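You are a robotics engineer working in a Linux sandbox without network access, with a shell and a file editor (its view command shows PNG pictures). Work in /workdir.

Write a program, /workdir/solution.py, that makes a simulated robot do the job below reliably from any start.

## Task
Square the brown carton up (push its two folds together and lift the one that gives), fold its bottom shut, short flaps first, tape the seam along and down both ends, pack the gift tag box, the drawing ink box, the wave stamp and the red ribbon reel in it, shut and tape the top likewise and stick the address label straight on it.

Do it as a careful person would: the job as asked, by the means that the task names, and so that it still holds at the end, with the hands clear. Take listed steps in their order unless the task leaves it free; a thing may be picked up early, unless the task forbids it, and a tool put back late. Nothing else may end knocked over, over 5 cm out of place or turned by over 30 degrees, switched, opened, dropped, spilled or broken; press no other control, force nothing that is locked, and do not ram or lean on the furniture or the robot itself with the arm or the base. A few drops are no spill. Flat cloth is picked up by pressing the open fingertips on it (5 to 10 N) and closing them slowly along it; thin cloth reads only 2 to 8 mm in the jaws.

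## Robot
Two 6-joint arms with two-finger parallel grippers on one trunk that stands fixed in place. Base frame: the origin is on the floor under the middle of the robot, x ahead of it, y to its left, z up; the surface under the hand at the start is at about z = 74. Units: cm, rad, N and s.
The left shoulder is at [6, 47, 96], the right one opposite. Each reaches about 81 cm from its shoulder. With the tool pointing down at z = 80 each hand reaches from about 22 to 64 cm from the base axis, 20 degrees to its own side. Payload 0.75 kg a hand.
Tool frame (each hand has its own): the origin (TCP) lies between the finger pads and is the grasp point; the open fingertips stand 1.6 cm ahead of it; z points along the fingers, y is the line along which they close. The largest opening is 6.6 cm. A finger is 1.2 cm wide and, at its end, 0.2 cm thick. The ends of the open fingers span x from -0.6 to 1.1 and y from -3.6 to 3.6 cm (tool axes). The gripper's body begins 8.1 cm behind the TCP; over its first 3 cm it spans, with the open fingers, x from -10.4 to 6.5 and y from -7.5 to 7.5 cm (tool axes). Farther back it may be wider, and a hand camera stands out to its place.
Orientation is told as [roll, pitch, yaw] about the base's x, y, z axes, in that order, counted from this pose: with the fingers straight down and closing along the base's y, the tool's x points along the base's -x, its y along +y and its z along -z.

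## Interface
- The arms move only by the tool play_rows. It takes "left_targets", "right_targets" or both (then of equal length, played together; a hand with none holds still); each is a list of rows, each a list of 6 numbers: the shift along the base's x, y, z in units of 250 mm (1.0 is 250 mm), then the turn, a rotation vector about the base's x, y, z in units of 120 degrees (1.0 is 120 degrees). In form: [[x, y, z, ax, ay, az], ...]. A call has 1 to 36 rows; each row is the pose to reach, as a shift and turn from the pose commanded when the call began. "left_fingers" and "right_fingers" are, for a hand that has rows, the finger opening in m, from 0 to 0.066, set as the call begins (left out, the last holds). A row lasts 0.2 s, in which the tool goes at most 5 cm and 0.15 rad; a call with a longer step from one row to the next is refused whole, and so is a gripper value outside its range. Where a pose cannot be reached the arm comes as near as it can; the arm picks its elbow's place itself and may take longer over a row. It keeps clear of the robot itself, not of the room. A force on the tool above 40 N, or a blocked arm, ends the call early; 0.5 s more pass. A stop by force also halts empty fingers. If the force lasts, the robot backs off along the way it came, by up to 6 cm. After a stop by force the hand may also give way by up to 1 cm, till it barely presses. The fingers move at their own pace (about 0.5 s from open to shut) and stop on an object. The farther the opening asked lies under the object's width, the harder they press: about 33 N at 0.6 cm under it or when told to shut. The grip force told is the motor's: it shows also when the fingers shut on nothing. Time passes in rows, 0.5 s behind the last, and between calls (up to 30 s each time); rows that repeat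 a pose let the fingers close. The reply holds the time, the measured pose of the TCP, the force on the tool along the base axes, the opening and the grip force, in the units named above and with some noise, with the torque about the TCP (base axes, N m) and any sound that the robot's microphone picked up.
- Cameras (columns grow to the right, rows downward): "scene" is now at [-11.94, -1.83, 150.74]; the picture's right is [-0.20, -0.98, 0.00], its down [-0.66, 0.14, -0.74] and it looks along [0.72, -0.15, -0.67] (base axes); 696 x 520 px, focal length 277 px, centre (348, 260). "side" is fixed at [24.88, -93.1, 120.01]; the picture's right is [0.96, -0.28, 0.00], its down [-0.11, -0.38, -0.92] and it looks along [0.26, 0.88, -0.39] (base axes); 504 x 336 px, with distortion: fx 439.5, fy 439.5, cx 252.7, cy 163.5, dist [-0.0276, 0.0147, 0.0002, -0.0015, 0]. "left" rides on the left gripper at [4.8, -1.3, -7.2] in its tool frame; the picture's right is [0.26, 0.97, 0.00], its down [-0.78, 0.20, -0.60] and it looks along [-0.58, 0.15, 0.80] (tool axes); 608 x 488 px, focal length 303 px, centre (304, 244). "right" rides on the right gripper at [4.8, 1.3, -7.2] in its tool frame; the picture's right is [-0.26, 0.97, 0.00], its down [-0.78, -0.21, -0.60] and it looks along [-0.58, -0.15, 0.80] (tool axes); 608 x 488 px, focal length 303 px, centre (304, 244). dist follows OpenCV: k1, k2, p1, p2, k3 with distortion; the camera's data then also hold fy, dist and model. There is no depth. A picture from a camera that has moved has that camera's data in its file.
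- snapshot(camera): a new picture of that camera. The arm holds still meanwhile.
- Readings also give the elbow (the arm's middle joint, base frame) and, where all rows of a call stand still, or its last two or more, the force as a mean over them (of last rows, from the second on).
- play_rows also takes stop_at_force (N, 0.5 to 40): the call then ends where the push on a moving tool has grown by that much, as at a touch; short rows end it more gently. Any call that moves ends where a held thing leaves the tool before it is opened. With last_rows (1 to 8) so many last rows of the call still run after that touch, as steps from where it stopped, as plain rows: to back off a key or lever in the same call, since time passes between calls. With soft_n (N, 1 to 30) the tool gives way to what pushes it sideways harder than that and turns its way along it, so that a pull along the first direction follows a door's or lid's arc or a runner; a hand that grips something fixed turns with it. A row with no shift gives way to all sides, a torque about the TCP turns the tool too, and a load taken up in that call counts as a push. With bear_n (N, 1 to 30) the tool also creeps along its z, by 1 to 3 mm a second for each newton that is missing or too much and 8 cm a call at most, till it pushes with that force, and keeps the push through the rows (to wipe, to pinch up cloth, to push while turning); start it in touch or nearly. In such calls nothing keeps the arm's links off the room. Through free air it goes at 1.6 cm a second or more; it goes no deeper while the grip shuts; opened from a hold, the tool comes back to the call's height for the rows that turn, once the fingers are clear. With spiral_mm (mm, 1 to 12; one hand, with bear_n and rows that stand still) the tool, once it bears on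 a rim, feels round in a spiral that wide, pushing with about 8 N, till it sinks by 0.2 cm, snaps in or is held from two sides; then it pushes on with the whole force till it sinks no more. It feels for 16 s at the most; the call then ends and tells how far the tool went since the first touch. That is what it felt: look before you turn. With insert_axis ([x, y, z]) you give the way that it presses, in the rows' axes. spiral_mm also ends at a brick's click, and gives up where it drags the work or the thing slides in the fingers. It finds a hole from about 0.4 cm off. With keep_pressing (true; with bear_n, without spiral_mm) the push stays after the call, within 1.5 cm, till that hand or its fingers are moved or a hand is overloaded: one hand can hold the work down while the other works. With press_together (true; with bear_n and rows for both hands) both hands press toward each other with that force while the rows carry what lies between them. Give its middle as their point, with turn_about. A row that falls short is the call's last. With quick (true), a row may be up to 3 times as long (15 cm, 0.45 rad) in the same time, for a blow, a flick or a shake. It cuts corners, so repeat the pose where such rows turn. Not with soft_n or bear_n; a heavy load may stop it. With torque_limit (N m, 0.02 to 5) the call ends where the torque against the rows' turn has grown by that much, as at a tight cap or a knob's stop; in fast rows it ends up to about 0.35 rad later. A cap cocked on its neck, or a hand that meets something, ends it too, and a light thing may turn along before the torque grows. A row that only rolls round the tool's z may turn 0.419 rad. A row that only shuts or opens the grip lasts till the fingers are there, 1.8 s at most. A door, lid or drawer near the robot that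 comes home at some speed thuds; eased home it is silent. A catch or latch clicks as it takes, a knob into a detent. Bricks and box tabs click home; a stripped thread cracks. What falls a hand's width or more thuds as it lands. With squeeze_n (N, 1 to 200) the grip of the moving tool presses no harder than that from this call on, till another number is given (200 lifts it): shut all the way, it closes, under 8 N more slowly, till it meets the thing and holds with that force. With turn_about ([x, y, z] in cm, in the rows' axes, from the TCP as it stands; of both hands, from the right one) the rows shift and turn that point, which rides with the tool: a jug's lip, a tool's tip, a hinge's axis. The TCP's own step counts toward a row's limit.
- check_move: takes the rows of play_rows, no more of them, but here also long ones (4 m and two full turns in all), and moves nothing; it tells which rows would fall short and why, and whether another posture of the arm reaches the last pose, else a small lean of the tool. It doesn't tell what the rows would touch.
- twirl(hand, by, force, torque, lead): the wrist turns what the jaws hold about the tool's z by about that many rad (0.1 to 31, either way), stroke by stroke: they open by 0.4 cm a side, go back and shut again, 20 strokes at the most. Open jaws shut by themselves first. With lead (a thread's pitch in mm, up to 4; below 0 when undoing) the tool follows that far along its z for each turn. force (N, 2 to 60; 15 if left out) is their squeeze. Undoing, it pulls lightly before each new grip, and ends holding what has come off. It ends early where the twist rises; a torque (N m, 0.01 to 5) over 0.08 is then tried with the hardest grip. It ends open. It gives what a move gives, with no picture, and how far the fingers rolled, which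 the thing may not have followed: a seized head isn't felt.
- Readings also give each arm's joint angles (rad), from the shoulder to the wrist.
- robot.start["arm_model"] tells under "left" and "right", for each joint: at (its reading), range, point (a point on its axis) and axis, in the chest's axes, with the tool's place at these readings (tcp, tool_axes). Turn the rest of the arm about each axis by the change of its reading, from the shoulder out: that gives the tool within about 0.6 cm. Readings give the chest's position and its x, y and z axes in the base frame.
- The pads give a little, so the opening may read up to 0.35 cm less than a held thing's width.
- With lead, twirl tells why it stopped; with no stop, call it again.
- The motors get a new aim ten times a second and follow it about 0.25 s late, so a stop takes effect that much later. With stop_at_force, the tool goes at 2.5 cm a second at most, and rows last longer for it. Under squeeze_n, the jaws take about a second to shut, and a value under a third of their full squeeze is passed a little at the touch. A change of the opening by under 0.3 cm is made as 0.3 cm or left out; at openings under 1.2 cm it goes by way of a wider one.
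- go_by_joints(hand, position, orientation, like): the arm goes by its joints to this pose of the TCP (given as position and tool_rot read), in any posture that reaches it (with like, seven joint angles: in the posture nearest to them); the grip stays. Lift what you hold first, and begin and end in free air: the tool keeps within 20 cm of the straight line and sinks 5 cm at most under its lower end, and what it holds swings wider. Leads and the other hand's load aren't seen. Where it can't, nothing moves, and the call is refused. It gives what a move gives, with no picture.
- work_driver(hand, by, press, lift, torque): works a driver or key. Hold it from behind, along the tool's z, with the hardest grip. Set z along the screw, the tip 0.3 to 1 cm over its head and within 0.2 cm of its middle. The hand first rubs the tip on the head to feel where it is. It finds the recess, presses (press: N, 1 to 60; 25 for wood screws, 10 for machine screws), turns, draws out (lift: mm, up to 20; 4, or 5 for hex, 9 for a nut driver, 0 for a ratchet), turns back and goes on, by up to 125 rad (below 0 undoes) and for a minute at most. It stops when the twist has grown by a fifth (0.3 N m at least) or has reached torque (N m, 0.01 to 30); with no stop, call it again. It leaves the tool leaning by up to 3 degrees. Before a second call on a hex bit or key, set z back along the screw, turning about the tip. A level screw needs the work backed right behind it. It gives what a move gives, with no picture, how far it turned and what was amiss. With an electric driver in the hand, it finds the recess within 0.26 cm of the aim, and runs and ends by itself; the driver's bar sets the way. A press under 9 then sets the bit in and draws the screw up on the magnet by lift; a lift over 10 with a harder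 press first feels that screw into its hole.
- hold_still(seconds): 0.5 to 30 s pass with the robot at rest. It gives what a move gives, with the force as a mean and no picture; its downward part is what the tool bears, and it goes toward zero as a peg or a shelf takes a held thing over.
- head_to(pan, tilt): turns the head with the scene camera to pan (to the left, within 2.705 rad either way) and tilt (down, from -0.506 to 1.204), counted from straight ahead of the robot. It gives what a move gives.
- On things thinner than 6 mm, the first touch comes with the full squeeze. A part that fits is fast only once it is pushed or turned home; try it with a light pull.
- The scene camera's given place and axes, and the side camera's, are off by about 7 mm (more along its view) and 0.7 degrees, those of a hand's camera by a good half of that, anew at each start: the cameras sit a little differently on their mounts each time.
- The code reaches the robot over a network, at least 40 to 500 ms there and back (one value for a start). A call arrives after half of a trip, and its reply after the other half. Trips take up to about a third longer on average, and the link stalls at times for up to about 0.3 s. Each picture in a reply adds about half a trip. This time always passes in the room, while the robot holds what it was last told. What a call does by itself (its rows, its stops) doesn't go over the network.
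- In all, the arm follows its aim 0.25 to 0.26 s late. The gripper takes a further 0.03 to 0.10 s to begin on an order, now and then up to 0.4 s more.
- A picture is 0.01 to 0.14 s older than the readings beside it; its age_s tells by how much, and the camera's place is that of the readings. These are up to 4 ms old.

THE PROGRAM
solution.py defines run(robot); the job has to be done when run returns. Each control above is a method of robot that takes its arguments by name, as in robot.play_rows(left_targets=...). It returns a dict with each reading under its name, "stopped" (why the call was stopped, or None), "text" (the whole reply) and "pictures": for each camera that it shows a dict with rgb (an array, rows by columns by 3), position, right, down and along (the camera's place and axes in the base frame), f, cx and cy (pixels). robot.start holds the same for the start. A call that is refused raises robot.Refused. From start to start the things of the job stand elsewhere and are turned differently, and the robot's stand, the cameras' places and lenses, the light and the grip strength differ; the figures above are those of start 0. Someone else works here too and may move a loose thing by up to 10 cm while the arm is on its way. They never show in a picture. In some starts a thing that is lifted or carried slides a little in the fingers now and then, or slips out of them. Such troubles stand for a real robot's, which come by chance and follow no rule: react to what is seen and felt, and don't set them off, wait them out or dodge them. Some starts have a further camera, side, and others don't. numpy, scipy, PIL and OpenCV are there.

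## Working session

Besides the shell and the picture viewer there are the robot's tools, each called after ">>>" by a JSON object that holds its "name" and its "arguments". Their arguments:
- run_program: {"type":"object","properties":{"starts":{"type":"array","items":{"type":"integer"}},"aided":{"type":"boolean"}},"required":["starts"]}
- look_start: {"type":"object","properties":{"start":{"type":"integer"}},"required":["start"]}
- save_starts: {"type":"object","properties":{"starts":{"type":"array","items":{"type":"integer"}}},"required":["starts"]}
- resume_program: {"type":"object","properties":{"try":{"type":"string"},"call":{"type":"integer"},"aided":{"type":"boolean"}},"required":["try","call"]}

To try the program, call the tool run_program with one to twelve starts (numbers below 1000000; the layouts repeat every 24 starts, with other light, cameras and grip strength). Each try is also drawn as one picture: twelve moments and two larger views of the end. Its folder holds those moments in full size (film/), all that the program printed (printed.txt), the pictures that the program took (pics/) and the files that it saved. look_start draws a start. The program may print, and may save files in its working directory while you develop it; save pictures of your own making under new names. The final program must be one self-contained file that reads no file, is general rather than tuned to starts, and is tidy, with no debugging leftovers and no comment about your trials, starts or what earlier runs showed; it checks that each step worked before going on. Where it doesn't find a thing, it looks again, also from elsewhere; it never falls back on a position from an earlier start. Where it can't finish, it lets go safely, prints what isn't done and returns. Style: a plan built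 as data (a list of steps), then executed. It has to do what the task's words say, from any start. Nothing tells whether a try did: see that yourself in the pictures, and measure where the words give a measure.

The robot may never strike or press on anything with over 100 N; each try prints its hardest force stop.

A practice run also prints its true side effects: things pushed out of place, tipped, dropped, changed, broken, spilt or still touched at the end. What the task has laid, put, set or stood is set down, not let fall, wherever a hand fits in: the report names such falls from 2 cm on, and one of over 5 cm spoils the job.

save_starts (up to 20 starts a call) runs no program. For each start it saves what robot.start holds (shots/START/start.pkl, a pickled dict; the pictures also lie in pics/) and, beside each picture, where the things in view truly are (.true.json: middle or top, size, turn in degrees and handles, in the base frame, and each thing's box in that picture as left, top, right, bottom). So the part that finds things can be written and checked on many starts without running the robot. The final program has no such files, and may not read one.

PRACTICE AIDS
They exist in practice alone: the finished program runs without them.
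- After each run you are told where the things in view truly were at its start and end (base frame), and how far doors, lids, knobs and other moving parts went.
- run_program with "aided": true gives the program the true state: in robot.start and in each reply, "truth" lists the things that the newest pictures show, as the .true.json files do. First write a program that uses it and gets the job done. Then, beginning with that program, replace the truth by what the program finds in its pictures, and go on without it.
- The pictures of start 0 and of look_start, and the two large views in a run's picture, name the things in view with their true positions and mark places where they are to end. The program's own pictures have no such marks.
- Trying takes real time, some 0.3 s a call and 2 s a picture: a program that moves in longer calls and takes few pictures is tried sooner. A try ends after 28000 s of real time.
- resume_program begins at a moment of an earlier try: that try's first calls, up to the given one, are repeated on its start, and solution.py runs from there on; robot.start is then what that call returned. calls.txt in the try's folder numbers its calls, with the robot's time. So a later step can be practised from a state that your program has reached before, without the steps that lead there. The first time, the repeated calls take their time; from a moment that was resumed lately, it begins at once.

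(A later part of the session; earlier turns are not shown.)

```bash
cd /workdir && cat src/h_tape.py
```

```text
# ---------------------------------------------------------------- taping

ROLLER = vec(23.5, -3.2, 0)
ROLL, TAPE_WIDTH = vec(12.45, 2.7, 0), 4.8
# The roller's way, counted from the middle of the carton's top: (along, up, lean of the gun, push along, push up).
TO_FAR_END = [(15, -3, 4, 0, 0), (14.5, -6, 0, 0, 0)]
UP_FAR_END = [(11.6, -6, 0, -6, 0), (11.6, -4, 3, -6, 0), (11.6, -2, 6, -6, 0)]
OVER_FAR_EDGE = [(11.6, 0, 9, -5, 0), (11.7, 2, 12, 0, 0), (8.8, 2, 17, 0, 0)]
ONTO_TOP = [(8.4, 1.3, 18, 0, -6), (7, 1.3, 21, 0, -9), (5.3, 1.3, 24, 0, -9)]
ALONG_TOP = [(2, 1.3, 30, 0, -9), (-1.5, 1.3, 36, 0, -9), (-5, 1.3, 42, 0, -9), (-7.5, 1.3, 45, 0, -9)]
OVER_NEAR_EDGE = [(-9, 1.3, 47, 0, -9), (-10.3, 1.3, 48, 0, -9), (-12.8, 0.8, 51, 0, 0), (-12.9, -0.5, 53, 0, 0)]
ONTO_NEAR_END = [(-11.6, -0.5, 55, 5.5, 0), (-11.6, -1.6, 57, 5.5, 0), (-11.6, -3, 59, 5.5, 0)]
DOWN_NEAR_END = [(-11.6, -4.4, 61, 5.5, 0), (-11.6, -5.8, 61, 5.5, 0)]
CUT = [(-11.6, -5.8, 46, 4, 0), (-11.6, -5.8, 36, 4, 0), (-11.8, -5.8, 30, 4, 0), (-12, -5.8, 24, 5, 0)]
# Behind the near end, the scene camera takes the gun to be this much farther to the right than it is.
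NEAR_END_PARALLAX = 0.9
TOP_SPOTS = [(along, 0) for along in np.linspace(-9, 8, 10)]


def roller_at(box, along, up):
    return box.top + box.along * along + UP * up


def gun_at(job, along, up, lean, across=0.0):
    """The tool pose that puts the gun's roller there."""
    box = job.box
    x, y = box.along * sind(lean) - UP * cosd(lean), box.along * cosd(lean) + UP * sind(lean)
    axes = np.column_stack([x, y, np.cross(x, y)])
    return roller_at(box, along, up) + box.across * across + axes @ (job.gun_hold[0] - ROLLER), axes @ job.gun_hold[1]


def gun_axes(job):
    return job.right.pose[1] @ job.gun_hold[1].T


def on_gun(job, points):
    """Where points of the held gun are."""
    return job.right.pose[0] + (points - job.gun_hold[0]) @ gun_axes(job).T


def sight_gun(job, shift_spread, bank_spread):
    """See how far the hand is off to the side and how far the gun has turned in it; returns how many of its parts were seen."""
    picture, axes = job.look(), gun_axes(job)
    view = (picture.eye - on_gun(job, ROLL)) @ axes
    facing = [level(heading_of(view) + turn) for turn in range(-60, 61, 15)]
    parts = [('tape', TAPE_WIDTH, [ROLL + way * 5.3 for way in facing])]
    if abs(view[0]) < 1.8 * abs(view[1]):
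        parts += [('tape', TAPE_WIDTH, [ROLLER + way * 1.2 for way in facing]),
                  ('blue', 2.8 + 2.1 * abs(view[2] / view[1]), [vec(x, 0, 0) for x in np.arange(-4.5, 2)])]
    rows = []
    for paint, width, points in parts:
        seen = [(point[0], offset) for point in points
                if (offset := band_offset(picture, paint, on_gun(job, point), axes[:, 2], width)) is not None and abs(offset) < 5 * shift_spread]
        if seen:
            x, offset = np.median(seen, 0)
            rows.append((1, math.radians(x - job.gun_hold[0][0]), offset))
            log('    part', paint, x, len(seen), offset)
    table = np.array(rows + [(0.3 / shift_spread, 0, 0), (0, 0.3 / bank_spread, 0)])
    shift, bank = np.linalg.lstsq(table[:, :2], table[:, 2], rcond=None)[0]
    job.right.seen_off(axes[:, 2] * shift)
    job.gun_hold = job.gun_hold[0], rot_y(math.radians(bank)) @ job.gun_hold[1]
    tg(shift, bank)
    return len(rows)


def roll_tape(job, stages, feel=False):
    """Lead the roller along its way, in the middle by sight; returns how far off it ends.
    feel: the card is taken to be where the roller comes to bear."""
    box, arm = job.box, job.right
    for along, up, lean, push_along, push_up in stages:
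        aside = -NEAR_END_PARALLAX * (along < -11)
        job.move({'right': gun_at(job, along, up, lean, aside)}, speed=3.5, spin=0.3, hold=1,
                 push={'right': box.along * push_along + UP * (push_up + GUN_WEIGHT)})
        log('stage', along, up, lean, 'w', arm.width, len(job.heard))
        sight_gun(job, 0.3, 1.5)
        off = on_gun(job, ROLLER) - roller_at(box, along, up) - box.across * aside
        for way, push in ((box.across, 0), (box.along, push_along), (UP, push_up)):
            if not push:
                arm.trim = arm.trim - way * 0.6 * np.clip(off @ way, -1, 1)
            elif feel:
                arm.seen_off(-way * 0.7 * np.clip(off @ way, -1.2, 1.2))
    return off


def hold_flaps(job):
    """Press both long flaps down with the open left hand."""
    box = job.box
    pose = tip_at(box.top - box.along * 4, aim(box.heading - 28, 45))
    job.travel({'left': [shifted(pose, UP * 7), pose]}, job.floor, {'left': WIDEST})
    job.settle('left')
    job.move({'left': shifted(pose, UP * 1.5)}, speed=5, push={'left': -UP * 7})
    job.move({'left': pose}, speed=3, hold=2, push={'left': -UP * 12})
    height = job.left.pose[0][2] - pose[0][2]
    log('held', height, job.left.force); tc('', True)
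    if height > 1.6:
        raise Trouble('the flaps do not lie flat')
    job.left.seen_off(-UP * height)
    box.folds[:] = 90
    find_box(job, park=())


def hold_at(job, along, across):
    """Shift the left hand to press elsewhere on the top."""
    box = job.box
    pose = job.left.within_reach(tip_at(box.top + box.along * along + box.across * across, aim(box.heading - 65, 55)))
    job.shift('left', UP * 2.5, speed=8, push={'left': NONE})
    job.move({'left': shifted(pose, UP * 2.5)}, fingers={'left': 0})
    job.settle('left')
    job.press({'left': pose}, 13)


def start_tape(job):
    """Set the tape's end on the far end wall and roll up it; the roll is heard paying out once the tape has stuck."""
    arm = job.right
    for spread in ((1.5, 5), (0.5, 2)):
        job.move({'right': gun_at(job, 15, 2, 12)}, speed=10)
        job.settle('right')
        if sight_gun(job, *spread) < 2:
            raise Trouble('the tape gun is not to be seen in the hand')
    arm.bearing = (ROLLER - job.gun_hold[0]) @ job.gun_hold[1]
    for _ in range(4):
        roll_tape(job, TO_FAR_END)
        job.heard = []
        roll_tape(job, UP_FAR_END)
        if 'rip' in job.heard:
            return
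        arm.seen_off(job.box.along * 1.3)
    raise Trouble('the tape does not stick')


def cross_far_edge(job):
    """Lift the roller onto the top; higher, if it stays behind the edge."""
    for _ in range(3):
        if roll_tape(job, OVER_FAR_EDGE) @ job.box.along < 1.5:
            return
        job.right.trim = NONE
        job.right.seen_off(-UP)
    raise Trouble('the roller does not come over the edge')


def cross_near_edge(job):
    """Set the roller on the near end just below the top; higher, if the roll is not heard paying out."""
    roll_tape(job, OVER_NEAR_EDGE)
    job.heard = []
    for _ in range(3):
        roll_tape(job, ONTO_NEAR_END, feel=True)
        if 'rip' in job.heard:
            return
        job.right.seen_off(-UP * 0.9)


def cut_tape(job):
    """Lean the gun's blade into the tape till it is heard to part."""
    job.heard = []
    roll_tape(job, CUT[:-1])
    if 'snap' not in job.heard:
        roll_tape(job, CUT[-1:])
    job.move({'right': gun_at(job, -16.5, -5, 36, -NEAR_END_PARALLAX)}, speed=5, push={'right': UP * GUN_WEIGHT})
    job.right.bearing = NONE
    job.shift('right', UP * 12, speed=10)


def place_for_taping(job):
    find_box(job)
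    if is_placed(job, -9, -29, 4.5):
        return
    if job.right.load is not None:
        park_gun(job)
    if see_long_flap(job, 1) < 65:
        bring_box(job, -9, -29, 1)
    else:
        slide_box(job, -9, -29)


def tape_seam(job):
    place_for_taping(job)
    take_gun(job)
    stages = TO_FAR_END + UP_FAR_END + OVER_FAR_EDGE + ONTO_TOP + ALONG_TOP + OVER_NEAR_EDGE + ONTO_NEAR_END + DOWN_NEAR_END + CUT
    job.travel({'right': [gun_at(job, 15, 0, 10, -16), gun_at(job, 15, 2, 12)] + [gun_at(job, *stage[:3]) for stage in stages]},
               LOW_FLOOR, push={'right': UP * GUN_WEIGHT})
    hold_flaps(job)
    start_tape(job)
    cross_far_edge(job)
    roll_tape(job, ONTO_TOP, feel=True)
    hold_at(job, 0, 5.2)
    roll_tape(job, ALONG_TOP, feel=True)
    hold_at(job, 1.7, 1.2)
    job.stay(['left'], 2, push={'left': -job.box.along * 3 - UP * 14})
    cross_near_edge(job)
    roll_tape(job, DOWN_NEAR_END, feel=True)
    cut_tape(job)
    job.stay(['left'], 2, push={'left': NONE})
    job.shift('left', UP * 3, speed=8)
    job.park('left')


def bare_spots(picture, box, spots):
    """Those spots (along, up) of the carton's middle line that are not yellower than the card to both sides."""
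    offsets = np.add.outer((-5, 0, 5), np.linspace(-0.7, 0.7, 5))[..., None] * box.across
    blues = [sample(picture.hue[..., 1], picture.project(roller_at(box, *spot) + offsets)).mean(1) for spot in spots]
    log('blues', *[round(100 * (middle - min(left, right))) for left, middle, right in blues])
    return [spot for spot, (left, middle, right) in zip(spots, blues) if middle > min(left, right) - 0.12]


def check_tape(job, put_away):
    """The tape has to lie along the seam and reach down the near end; if it does not, tape once more."""
    for depth in (5.0, 3.2, 3.2):
        box, picture = find_box(job), job.look()
        near_end = [(-LENGTH / 2 - BOARD, -depth + above) for above in (0, 0.7, 1.5)]
        if len(bare_spots(picture, box, TOP_SPOTS)) <= 1 and len(bare_spots(picture, box, near_end)) <= 1:
            return
        tape_seam(job)
        put_away(job)
    raise Trouble('the tape did not cover the seam')


# ---------------------------------------------------------------- turning the carton over

PIVOT = 3.4


def by_sides(pivot, heading, turn=0, clear=0.0):
    """Both hands at the carton's long walls, the right one turned so far about the line between them."""
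    leftward, half = level(heading + 90), WIDTH / 2 + BOARD + clear
    askew = np.interp(heading, (-29, -8), (1, 0))
    return {'right': tip_at(pivot - leftward * half, aim(heading + 90, 90, 180 - turn) @ rot_y(math.radians(-17 * cosd(turn)))),
            'left': tip_at(pivot + leftward * half, aim(heading - 81 + 24 * askew, 72 - 16 * askew))}


def squeeze(heading, force):
    return {'right': level(heading + 90) * force, 'left': -level(heading + 90) * force}


def take_sides(job, pivot, turn, onward, width, force):
    heading = job.box.heading
    job.travel(each_hand([by_sides(pivot + UP * 5, heading, turn, 5), by_sides(pivot, heading, turn)] + onward), job.floor, {'left': 0, 'right': width})
    job.move(by_sides(pivot, heading, turn, 3), speed=8)
    job.settle(*HANDS)
    job.move(by_sides(pivot, heading, turn, 0.3), speed=4)
    job.move(by_sides(pivot, heading, turn), hold=4, push=squeeze(heading, force))
    arms('squeezed')


def leave_sides(job, pivot, turn):
    job.move(by_sides(pivot, job.box.heading, turn, 1), hold=2, push=dict.fromkeys(HANDS, NONE))
    job.move(by_sides(pivot + UP * 3, job.box.heading, turn, 5), speed=8)


def slide_box(job, y, heading):
    """Slide the carton between both hands."""
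    for force, slack in ((4, 2.5), (7, 2.5), (9, 3.5), (9, 4.5), (12, 4.5), (12, 4.5)):
        box = find_box(job)
        shift, turn = at_height(work_spot(job, y) - box.middle, 0), heading - box.heading
        if norm(shift) < slack and abs(turn) < 7:
            return
        pivot, roll = (box.middle - UP * 2, 0) if box.on_flaps else (box.top - UP * 1.5, 180)
        stages = [(pivot + shift * share, box.heading + turn * share, roll) for share in (1 / 3, 2 / 3, 1)]
        take_sides(job, pivot, roll, [by_sides(*stage) for stage in stages], WIDEST, force)
        for stage in stages:
            job.move(by_sides(*stage), speed=6, push=squeeze(stage[1], force))
        arms('slid'); tc('', True)
        box.middle, box.heading = box.middle + shift, heading
        leave_sides(job, pivot + shift, roll)
    raise Trouble('the carton does not come into place')


def rise_of(job, height):
    """How much higher the carton hangs than it stood, up to about this height."""
    picture, box = job.look(), job.box

    def shape(values):
        return [(paints, part + UP * values[3]) for paints, part in box_shape(box.middle[2])(vec(*values[:3], box.skew, *box.folds))]

    fits = [refine(picture, shape, vec(*box.middle[:2], box.heading, rise), (1, 1, 4, 3)) for rise in np.linspace(0, height, 4)]
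    log('risen', *[(round(fit.values[3], 1), round(fit.edges * 100), round(fit.fill * 100)) for fit in fits]); tc()
    return max(fits, key=lambda fit: fit.edges * fit.fill).values[3]


def lift_box(job, height):
    """Take the carton between both hands, near its open end, and lift it; returns the point between the hands."""
    for force in (11, 14, 17):
        slide_box(job, -15, -3)
        box = job.box
        pivot = box.middle - UP * PIVOT
        high = at_height(work_spot(job, -15), pivot[2] + height)
        carry = [by_sides(pivot + UP * height, box.heading)] + [by_sides(high, box.heading, turn) for turn in range(0, 181, 15)]
        take_sides(job, pivot, 0, carry + [by_sides(at_height(high, ON_BOTTOM + PIVOT), box.heading, 180)], 4, force)
        job.move(carry[0], speed=6)
        if rise_of(job, height) > height / 2:
            job.move(carry[1], speed=6)
            return high
        job.move(by_sides(pivot, box.heading), speed=5)
        leave_sides(job, pivot, 0)
    raise Trouble('the carton slips between the hands')


def turn_over(job):
    """Turn the carton between both hands onto its taped bottom; its weight helps."""
    if job.box.on_flaps:
        high, heading, skew = lift_box(job, 7.3), job.box.heading, job.box.skew
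        low = at_height(high, ON_BOTTOM + PIVOT)
        job.move(each_hand([by_sides(high, heading, turn) for turn in range(15, 181, 15)] + [by_sides(low + UP * 3, heading, 180)]), speed=7)
        tc('low', True)
        job.move(by_sides(low - UP * 0.3, heading, 180), speed=4, hold=1)
        job.box, job.floor = Box(at_height(low, ON_BOTTOM), heading, -skew), ON_BOTTOM + 15
        leave_sides(job, low, 180)
    box = find_box(job)
    bottom_up = Box(at_height(box.middle, ON_FLAPS), box.heading, -box.skew, np.full(4, 90.0))
    if len(bare_spots(job.look(), bottom_up, TOP_SPOTS)) < len(TOP_SPOTS) / 3:
        job.box = bottom_up
        raise Trouble('the carton has not turned over')


# ---------------------------------------------------------------- packing

def spread_flaps(job):
    """Bend the long flaps outward, out of the hand's way."""
    for _ in range(3):
        box = find_box(job)
        if max(box.folds[:2]) < -15:
            return
        outward = {'left': box.across, 'right': -box.across}

        def hands(out, up):
            return {hand: tip_at(box.middle + outward[hand] * ((WIDTH + BOARD) / 2 + out) + UP * (LONG_HINGE + up),
                                 aim(heading_of(-outward[hand]) + 25 * (hand == 'left'), 40)) for hand in HANDS}

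        way = [hands(*stage) for stage in ((-2.7, 5.2), (0, 5.2), (2.5, 4.5), (3.7, 3.6), (4.3, 2.9))]
        job.travel(each_hand([hands(-2.7, 10.5)] + way), job.floor, {'left': 0, 'right': 5})
        job.settle(*HANDS)
        job.move(way[0], speed=6)
        job.move(each_hand(way[1:]), speed=4, hold=4, push={hand: outward[hand] * 3 - UP * 2 for hand in HANDS})
        arms('spread'); tc('', True)
        job.move(hands(1, 11), push=dict.fromkeys(HANDS, NONE))
        box.folds[:2] = -28
    raise Trouble('the long flaps do not stay spread')


def lies_inside(job, goods):
    """Look down into the carton for the paint that tells a thing."""
    box = job.box
    job.travel({'right': (box.top + UP * 12, aim(box.heading + 90, -5))}, job.floor, {'right': WIDEST})
    picture = job.look('right')
    paints = ' '.join(sorted(set(goods.lies[goods.lie][1].split()) - {'card', 'rubber', 'white'}))
    floor = placed(cuboid(np.arange(-9, 9, 0.5), np.arange(-6, 6, 0.5), (goods.size[2],)), vec(*box.middle[:2], box.heading), TABLE + 2 * BOARD)
    log('inside', goods.name, *[(other.name[:4], round(sample(picture.paint(' '.join(sorted(set(other.lies[other.lie][1].split()) - {'card', 'white'}))), picture.project(floor)[None]).sum() / 4, 1)) for other in job.goods], ti(goods.name))
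    return sample(picture.paint(paints), picture.project(floor)[None]).sum() / 4 > 1.5


def pack(job, name, along, across, slant, beyond):
    """Set a thing down in the carton.  slant: how far the hand leans toward the end where the thing goes."""
    goods = next(goods for goods in job.goods if goods.name == name)
    box, arm = find_box(job), job.right
    if goods.place is None and lies_inside(job, goods):
        return
    for _ in range(5):
        if pick(job, 'right', goods, tilts=(22,), beyonds=(beyond,)):
            break
        move_one(job, HANDS, [goods])
    else:
        raise Trouble(f'the right hand cannot get at the {goods.name}')
    axes = about(box.across, -slant) @ aim(heading_of(box.across * across), 22)
    foot = TABLE + 2 * BOARD - (arm.load @ axes[2]).min()

    def pose(share, z):
        return at_height(box.middle, z) + box.along * along * share + box.across * across, axes

    job.travel({'right': [pose(0.7, box.top[2] + 11), pose(1, foot)]}, job.floor)
    job.settle('right')
    check_unmoved(job)
    job.move({'right': pose(0.7, foot + 5)}, speed=8)
    job.settle('right')
    job.move({'right': pose(1, foot + 3.5)}, speed=5)
    check_hold(job, 'right')
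    job.lower('right', pose(1, foot - 0.5))
    arms('in', ['right']); job.look('right'); log('   before', ti(goods.name))
    arm.load, job.held['right'] = None, None
    job.grip('right', min(WIDEST, arm.width + 1.2), 3)
    job.move({'right': [pose(1, arm.goal[0][2] + 2), pose(0.7, arm.goal[0][2] + 5), pose(0.7, box.top[2] + 10)]}, speed=8)
    if not lies_inside(job, goods) and search_goods(job, goods):
        raise Trouble(f'the {goods.name} lies beside the carton')


# ---------------------------------------------------------------- the label

LABEL_ASIDE = 2.4


def shut_shape(values):
    """The taped carton.  Parameters: x, y, heading, height of its top."""
    a, b = LENGTH / 2 + BOARD, WIDTH / 2 + BOARD
    return [('card tape', placed(cuboid((-a, a), (-b, b), (-2 * HALF_HEIGHT, 0)), values, values[3]))]


def sheet_shape(values):
    """The label in the air.  Parameters: the middle of its near edge, then its heading, slope and bank."""
    axes = Rotation.from_euler('ZYX', values[3:], degrees=True).as_matrix()
    return [('white', values[:3] + cuboid((0, 11.4), (-3.8, 3.8), (0,)) @ axes.T)]


def label_over(box, above, ahead):
    return tip_at(box.top + box.across * LABEL_ASIDE + box.along * (ahead - 4.6) + UP * above, aim(box.heading, 70, -90))


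def is_on_feeder(job, picture):
    sheet = placed(cuboid(np.arange(-5, 5.1, 0.5), np.arange(-3, 3.1, 0.5), (0,)), job.label, LABEL_HEIGHT)
    log('white', sample(picture.paint('white'), picture.project(sheet)[None]).mean() * 100, ti('address label'))
    return sample(picture.paint('white'), picture.project(sheet)[None]).mean() > 0.25


def take_label(job):
    """Pinch the label's free edge and peel it off the feeder."""
    arm = job.left
    seen = find_label(job.look(), job.label, 12)
    job.label = job.label if seen is None else seen
    edge, heading = at_height(job.label, LABEL_HEIGHT) - level(job.label[2]) * 5.7, job.label[2]

    def pose(back, above):
        return edge - level(heading) * (0.4 + back) + UP * (1.1 + above), aim(heading, 70, -90)

    job.travel({'left': [pose(6, 1.4), pose(0, 0), pose(11, 14), label_over(job.box, 10, 1.5)]}, job.floor, {'left': 3})
    for back, above, slack in ((6, 1.4, 2.5), (3, 0, 1)):
        job.move({'left': pose(back, above)}, speed=6)
        job.settle('left')
        fit = refine(job.look('left'), sheet_shape, vec(*edge, heading, 0, 0), (2, 2, 1, 6, 4, 4), slack=slack, on_dark=True)
        log('label', fit.values - vec(*edge, heading, 0, 0), fit.edges, fit.fill, fit.shown, ti('address label'))
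        if not fit.good:
            raise Trouble('the label is not to be seen from the hand')
        edge, heading = fit.values[:3], fit.values[3]
    for back, above in ((0, 0), (0.3, 0.3), (0.6, 0.3)):
        job.move({'left': pose(back, above)}, speed=4)
        job.settle('left', within=0.15)
        job.grip('left', 0, 5, squeeze_n=200)
        arms('pinch', ['left'])
        if arm.width < 0.12:
            break
        job.grip('left', 3)
    else:
        job.move({'left': pose(6, 1.4)}, speed=6)
        raise Trouble('more than the label is in the fingers')
    job.move({'left': [pose(7.4, 5.2), pose(11, 7)]}, speed=4)
    job.move({'left': pose(11, 14)}, speed=6)
    if is_on_feeder(job, job.look('left')):
        raise Trouble('the label is still on the feeder')


def dab(box, along, across):
    return tip_at(box.top + box.along * along + box.across * across, aim(box.heading + 70, 18))


def lay_label(job):
    """Lower the label, far end first, onto the top as the left camera sees it; the right hand holds it while the left one lets go."""
    box = seen = find_box(job, park=('right',))
    job.move({'left': label_over(box, 10, 1.5)}, speed=10)
    job.settle('left')
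    fit = refine(job.look('left'), shut_shape, vec(*box.middle[:2], box.heading, box.top[2]), (1.5, 1.5, 4, 1), slack=2.5)
    if fit.edges > 0.5:
        seen = Box(vec(*fit.values[:2], fit.values[3] - HALF_HEIGHT), fit.values[2])
    log('over', seen.middle - box.middle, seen.heading - box.heading, fit.edges, ti('address label'))
    job.move({'left': label_over(seen, 7.5, 1.5)}, speed=5)
    job.settle('left')
    job.move({'left': [label_over(seen, *stage) for stage in ((6, 1.5), (4.5, 1), (3, 0.5), (1.5, 0.1), (0.7, 0))]}, speed=4, hold=1)
    spot = dab(box, 2, LABEL_ASIDE)
    job.travel({'right': [shifted(spot, UP * 3), spot]}, job.floor + 3, {'right': 0})
    job.settle('right')
    job.press({'right': spot}, 6)
    job.grip('left', 1.2)
    job.move({'left': [label_over(seen, *stage) for stage in ((1, -2), (1.5, -6), (9, -8))]}, speed=4)
    job.shift('right', UP * 3, speed=6, push={'right': NONE})


def label_on_box(job):
    """How far along and across the top the label lies, and how far it is turned."""
    box = find_box(job)
    place = find_label(job.look(), vec(*box.top[:2], box.heading, box.top[2] + 0.1), 8)
    if place is None:
        raise Trouble('the label is not on the carton')
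    off = at_height(place - np.append(box.top, 0), 0)
    log('on box', off @ box.along, off @ box.across, wrap(place[2] - box.heading, 180), ti('address label'))
    return off @ box.along, off @ box.across, wrap(place[2] - box.heading, 180)


def press_label(job):
    along, across, _ = label_on_box(job)
    spots = [dab(job.box, along + x, across + y) for x, y in ((-1.5, 0), (-4.4, 0), (-4.4, 2.4), (0, 2.4), (4.4, 2.4), (4.4, -2.4), (0, -2.4), (-4.4, -2.4))]
    job.travel({'right': [shifted(spots[0], UP * 3)] + spots}, job.floor, {'right': 0})
    job.settle('right')
    job.press({'right': spots[0]}, 6)
    for spot in spots[1:]:
        job.shift('right', UP * 1.8, speed=6, push={'right': NONE})
        job.move({'right': shifted(spot, UP * 1.8)}, speed=8)
        job.move({'right': spot}, speed=4, hold=2, push={'right': -UP * 6})
    job.shift('right', UP * 3, speed=6, push={'right': NONE})


def check_label(job):
    if abs(label_on_box(job)[2]) > 8:
        raise Trouble('the label does not lie straight')
```

```bash
cd /workdir && ls runs | tail -30 | tr '\n' ' '; echo; cat tl.sh st.sh; for s in 18 4 6 14; do d=$(ls -d runs/092*_$s runs/092*start$s 2>/dev/null | head -1); echo "== $s $d"; done; ls runs/ | grep 092
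```

```text
089_start77 089_start79 090_start2 090_start3 090_start5 090_start8 091_start11 091_start13 091_start14 091_start15 091_start17 091_start18 091_start19 091_start20 091_start21 091_start22 091_start23 091_start9 092_start10 092_start14 092_start16 092_start17 092_start18 092_start2 092_start21 092_start22 092_start23 092_start4 092_start6 092_start8 
#!/bin/bash
# tl.sh run start t0 t1 : compact taping log
awk -v a=$3 -v b=$4 '$1>=a && $1<=b' /workdir/runs/$1_start$2/log.txt | grep -v ' part ' | awk '/ stage /{s=$3" "$4" "$5" w"$7" h"$8; next} /gun est/{sub(/gun est/,s" est"); s=""} {print}' | sed 's/ bank/ b/g; s/\. / /g; s/\.\]/]/g; s/ez \[[^]]*\]//' | cut -c1-${5:-150}
#!/bin/bash
cd /workdir
for d in runs/$1_*; do echo == $d; grep 'TROUBLE\|ODD' $d/log.txt|cut -c1-${2:-150}; grep '#' $d/log.txt|tail -1; done
== 18 runs/092_start18
== 4 runs/092_start4
== 6 runs/092_start6
== 14 runs/092_start14
092_start10
092_start14
092_start16
092_start17
092_start18
092_start2
092_start21
092_start22
092_start23
092_start4
092_start6
092_start8
```

```bash
cd /workdir && for s in 18 4 6 14 17 22 21 23 16 2; do echo "== $s"; awk '/fold the short bottom flaps/ && /#/{f=1} f{print} /far long bottom flap/ && /#/{exit}' runs/092_start$s/log.txt | grep -v '^[0-9]* box\|pinch' | sed 's/ez \[[^]]*\]//; s/\. / /g; s/\.\]/]/g' | awk '{k=$0; sub(/^[0-9]+ +/,"",k); if (k!=p) print; p=k}' | cut -c1-170 | head -9; done
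```

```text
== 18
452 #313 fold the short bottom flaps
452 TRUE c [44 -14.5 86.1] ex -68.6  th 87 lb92 rb89
472 TRUE c [43.5 -9.3 86.1] ex -29.6  th 87 lb92 rb89
477 TRUE c [43.5 -9.4 86.1] ex -29.6  th 87 lb92 rb89
494 TROUBLE in fold the near long bottom flap : the flaps do not give ['fold_long_flap:1917', 'fold_in:1851', 'keep_up:1833']
503 TRUE c [43.7 -9.8 86.1] ex -26.5  th 87 fb23 lb89 rb89
503 flaps (-18, 80) (-3, 82) (24, 96) (50, 87) (75, 89)
503 TRUE c [43.7 -9.8 86.1] ex -26.5  th 87 fb23 lb89 rb89
522 folded L [47.5 -1.5 91.8] d [0.1 0.2 -0.4] F [-1 1 -0] w 0.0 R [42.1 -12.4 93.2] d [0.5 0.3 1.3] F [-0 2 20] w 5.4
== 4
494 #335 fold the short bottom flaps
494 TRUE c [43.1 -14.8 86.1] ex -67.6  th 87 lb86 rb90
514 TRUE c [43.1 -9.2 86.1] ex -29.7  th 87 lb86 rb90
519 TRUE c [43.2 -9.3 86.1] ex -29.7  th 87 lb86 rb90
532 TROUBLE in fold the near long bottom flap : the flaps do not give ['fold_long_flap:1917', 'fold_in:1851', 'keep_up:1833']
542 TRUE c [42.2 -9.5 86.1] ex -29.1  th 88 fb9 lb86 rb89
542 flaps (-20, 79) (9, 91) (10, 91) (50, 84) (76, 86)
542 TRUE c [42.2 -9.5 86.1] ex -29.1  th 88 fb9 lb86 rb89
559 folded L [46.6 -1.3 91.9] d [0.2 0.2 -0.2] F [-1 1 0] w 0.0 R [40.9 -12.2 93.1] d [0.4 0.3 1.2] F [0 0 19] w 5.4
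== 6
470 #329 fold the short bottom flaps
470 TRUE c [43.8 -14.7 86.1] ex -70.5  th 88 lb89 rb88
490 TRUE c [43.2 -9 86.1] ex -29.4  th 87 lb89 rb88
496 TRUE c [43.2 -9 86.1] ex -29.5  th 87 lb89 rb88
513 TROUBLE in fold the near long bottom flap : the flaps do not give ['fold_long_flap:1917', 'fold_in:1851', 'keep_up:1833']
522 TRUE c [44.3 -10 86.1] ex -22.9  th 87 fb22 lb89
522 flaps (-18, 80) (0, 86) (22, 97) (50, 90) (76, 91)
522 TRUE c [44.3 -10 86.1] ex -22.9  th 87 fb22 lb89
522 TROUBLE in fold the near long bottom flap : the right hand cannot reach [43 -13 100] ['fold_long_flap:1916', 'bring_box:1799', 'swing:1776']
== 14
631 #344 fold the short bottom flaps
631 TRUE c [44.8 -14.3 86.1] ex -66.8  th 88 lb91 rb93
655 TRUE c [44.3 -9 86.1] ex -29.4  th 87 lb91 rb93
660 TRUE c [44.2 -9 86.1] ex -29.5  th 87 lb91 rb93
675 STOP stopped in row 5 (left hand): the arm was blocked (hand on something outside); the commanded pose is now the measured on
675 TROUBLE in fold the near long bottom flap : stopped in row 5 (left hand): the arm was blocked (hand on something outside); the commanded pose is now the measured one 
688 TRUE c [47.4 -5.7 86.1] ex -30.6  th 87 fb9 lb91 rb93
688 flaps (-22, 83) (9, 97) (11, 98) (50, 88) (75, 90)
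688 TRUE c [47.4 -5.7 86.1] ex -30.6  th 87 fb9 lb91 rb93
== 17
539 #336 fold the short bottom flaps
539 TRUE c [44.5 -14.7 86.1] ex -67.6  th 87 lb92 rb90
561 TRUE c [44.2 -9.2 86.1] ex -29.2  th 87 lb92 rb90
580 STOP stopped in row 2 (left hand): the arm was blocked (hand on something outside); the commanded pose is now the measured on
580 TROUBLE in fold the near long bottom flap : stopped in row 2 (left hand): the arm was blocked (hand on something outside); the commanded pose is now the measured one 
592 TRUE c [46.9 -5.9 86.1] ex -31.3  th 87 lb90 rb90
592 flaps (-22, 80) (3, 93) (24, 83) (49, 84) (75, 85)
592 TRUE c [46.9 -5.9 86.1] ex -31.3  th 87 lb90 rb90
613 TRUE c [44.5 -9.1 86.1] ex -29.2  th 87 lb90 rb89
== 22
403 #293 fold the short bottom flaps
403 TRUE c [43.1 -13.9 86.1] ex -67.5  th 87 lb92 rb87
422 TRUE c [43.2 -9.1 86.1] ex -29.1  th 87 lb92 rb87
439 STOP stopped in row 2 (left hand): the arm was blocked (hand on something outside); the commanded pose is now the measured on
439 TROUBLE in fold the near long bottom flap : stopped in row 2 (left hand): the arm was blocked (hand on something outside); the commanded pose is now the measured one 
448 TRUE c [46 -5.9 86.1] ex -30.9  th 87 fb9 lb88 rb87
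448 flaps (-22, 84) (10, 96) (13, 95) (50, 89) (75, 90)
448 TRUE c [46 -5.9 86.1] ex -30.9  th 87 fb9 lb88 rb87
469 TRUE c [43.4 -9 86.1] ex -29.7  th 87 fb9 lb88 rb87
== 21
511 #365 fold the short bottom flaps
511 TRUE c [44.8 -14 86.1] ex -66.7  th 87 lb91 rb90
531 TRUE c [44.8 -9.3 86.1] ex -29.3  th 87 lb91 rb90
557 folded L [49.1 -1.5 91.8] d [0.4 -0.1 -0.3] F [-4 3 1] w 0.0 R [42.8 -12 93.2] d [0.2 0.2 1.2] F [-0 -2 20] w 5.5
557 TRUE c [44.6 -9.4 86.1] ex -30.2  th 87 fb90 ft6 lb90 rb90
564 TRUE c [44.9 -8.9 86.1] ex -30.2  th 87 fb50 lb89 rb90
564 flaps (-22, 77) (0, 80) (25, 86) (52, 97) (74, 91)
564 #403 fold the near long bottom flap
564 TRUE c [44.9 -8.9 86.1] ex -30.2  th 87 fb50 lb89 rb90
== 23
459 #331 fold the short bottom flaps
459 TRUE c [44.7 -13.8 86.1] ex -68.5  th 87 lb92 rb89
478 TRUE c [44.7 -9.1 86.1] ex -29.7  th 87 lb92 rb89
486 TRUE c [44.8 -9.2 86.1] ex -29.7  th 87 lb92 rb89
499 folded L [49.3 -1.4 92.2] d [0.6 0.1 0] F [-6 4 1] w 0.0 R [43.1 -11.9 93] d [0.4 0.4 1.1] F [1 2 19] w 5.4
499 TRUE c [44.5 -9.4 86.1] ex -30.2  th 87 fb90 lb92 rb90
506 TRUE c [44.7 -9.2 86.1] ex -30.2  th 87 fb50 lb91 rb90
506 flaps (-20, 78) (0, 79) (25, 84) (52, 96) (74, 91)
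506 #364 fold the near long bottom flap
== 16
595 #427 fold the short bottom flaps
595 TRUE c [44.1 -14.6 86.1] ex -67.6  th 87 lb89 rb88
616 TRUE c [43.2 -8.9 86.1] ex -29.0  th 87 lb89
622 TRUE c [43.2 -8.9 86.1] ex -28.9  th 87 lb89 rb88
643 folded L [47.6 -1.2 92.3] d [0.4 0.1 0.1] F [-4 3 2] w 0.0 R [41.6 -12 93.1] d [0.4 0.2 1.2] F [-2 -0 19] w 5.4
643 TRUE c [43.4 -9.3 86.1] ex -28.4  th 88 bt7 fb90 ft8 lb90 rb90
650 TRUE c [43.6 -8.7 86.1] ex -28.5  th 88 bt6 fb50 lb88
650 flaps (-23, 77) (0, 78) (22, 84) (49, 89) (74, 90)
650 #468 fold the near long bottom flap
== 2
392 #276 fold the short bottom flaps
392 TRUE c [43.6 -14.5 86.1] ex -66.3  th 88 lb86 rb85
411 TRUE c [43.1 -9 86.1] ex -28.6  th 87 lb86 rb85
434 folded L [47.5 -1.2 92.3] d [0.3 0.1 0.2] F [0 -1 3] w 0.0 R [41.5 -12.1 92.8] d [0.3 0.2 0.9] F [-1 1 17] w 5.4
434 TRUE c [42.8 -8.9 86.1] ex -29.0  th 87 fb90 lb90 rb90
440 TRUE c [42.9 -8.7 86.1] ex -28.9  th 87 fb50 lb89 rb86
440 flaps (-23, 79) (0, 81) (25, 84) (53, 96) (74, 91)
440 #310 fold the near long bottom flap
440 TRUE c [42.9 -8.7 86.1] ex -28.9  th 87 fb50 lb89 rb86
```

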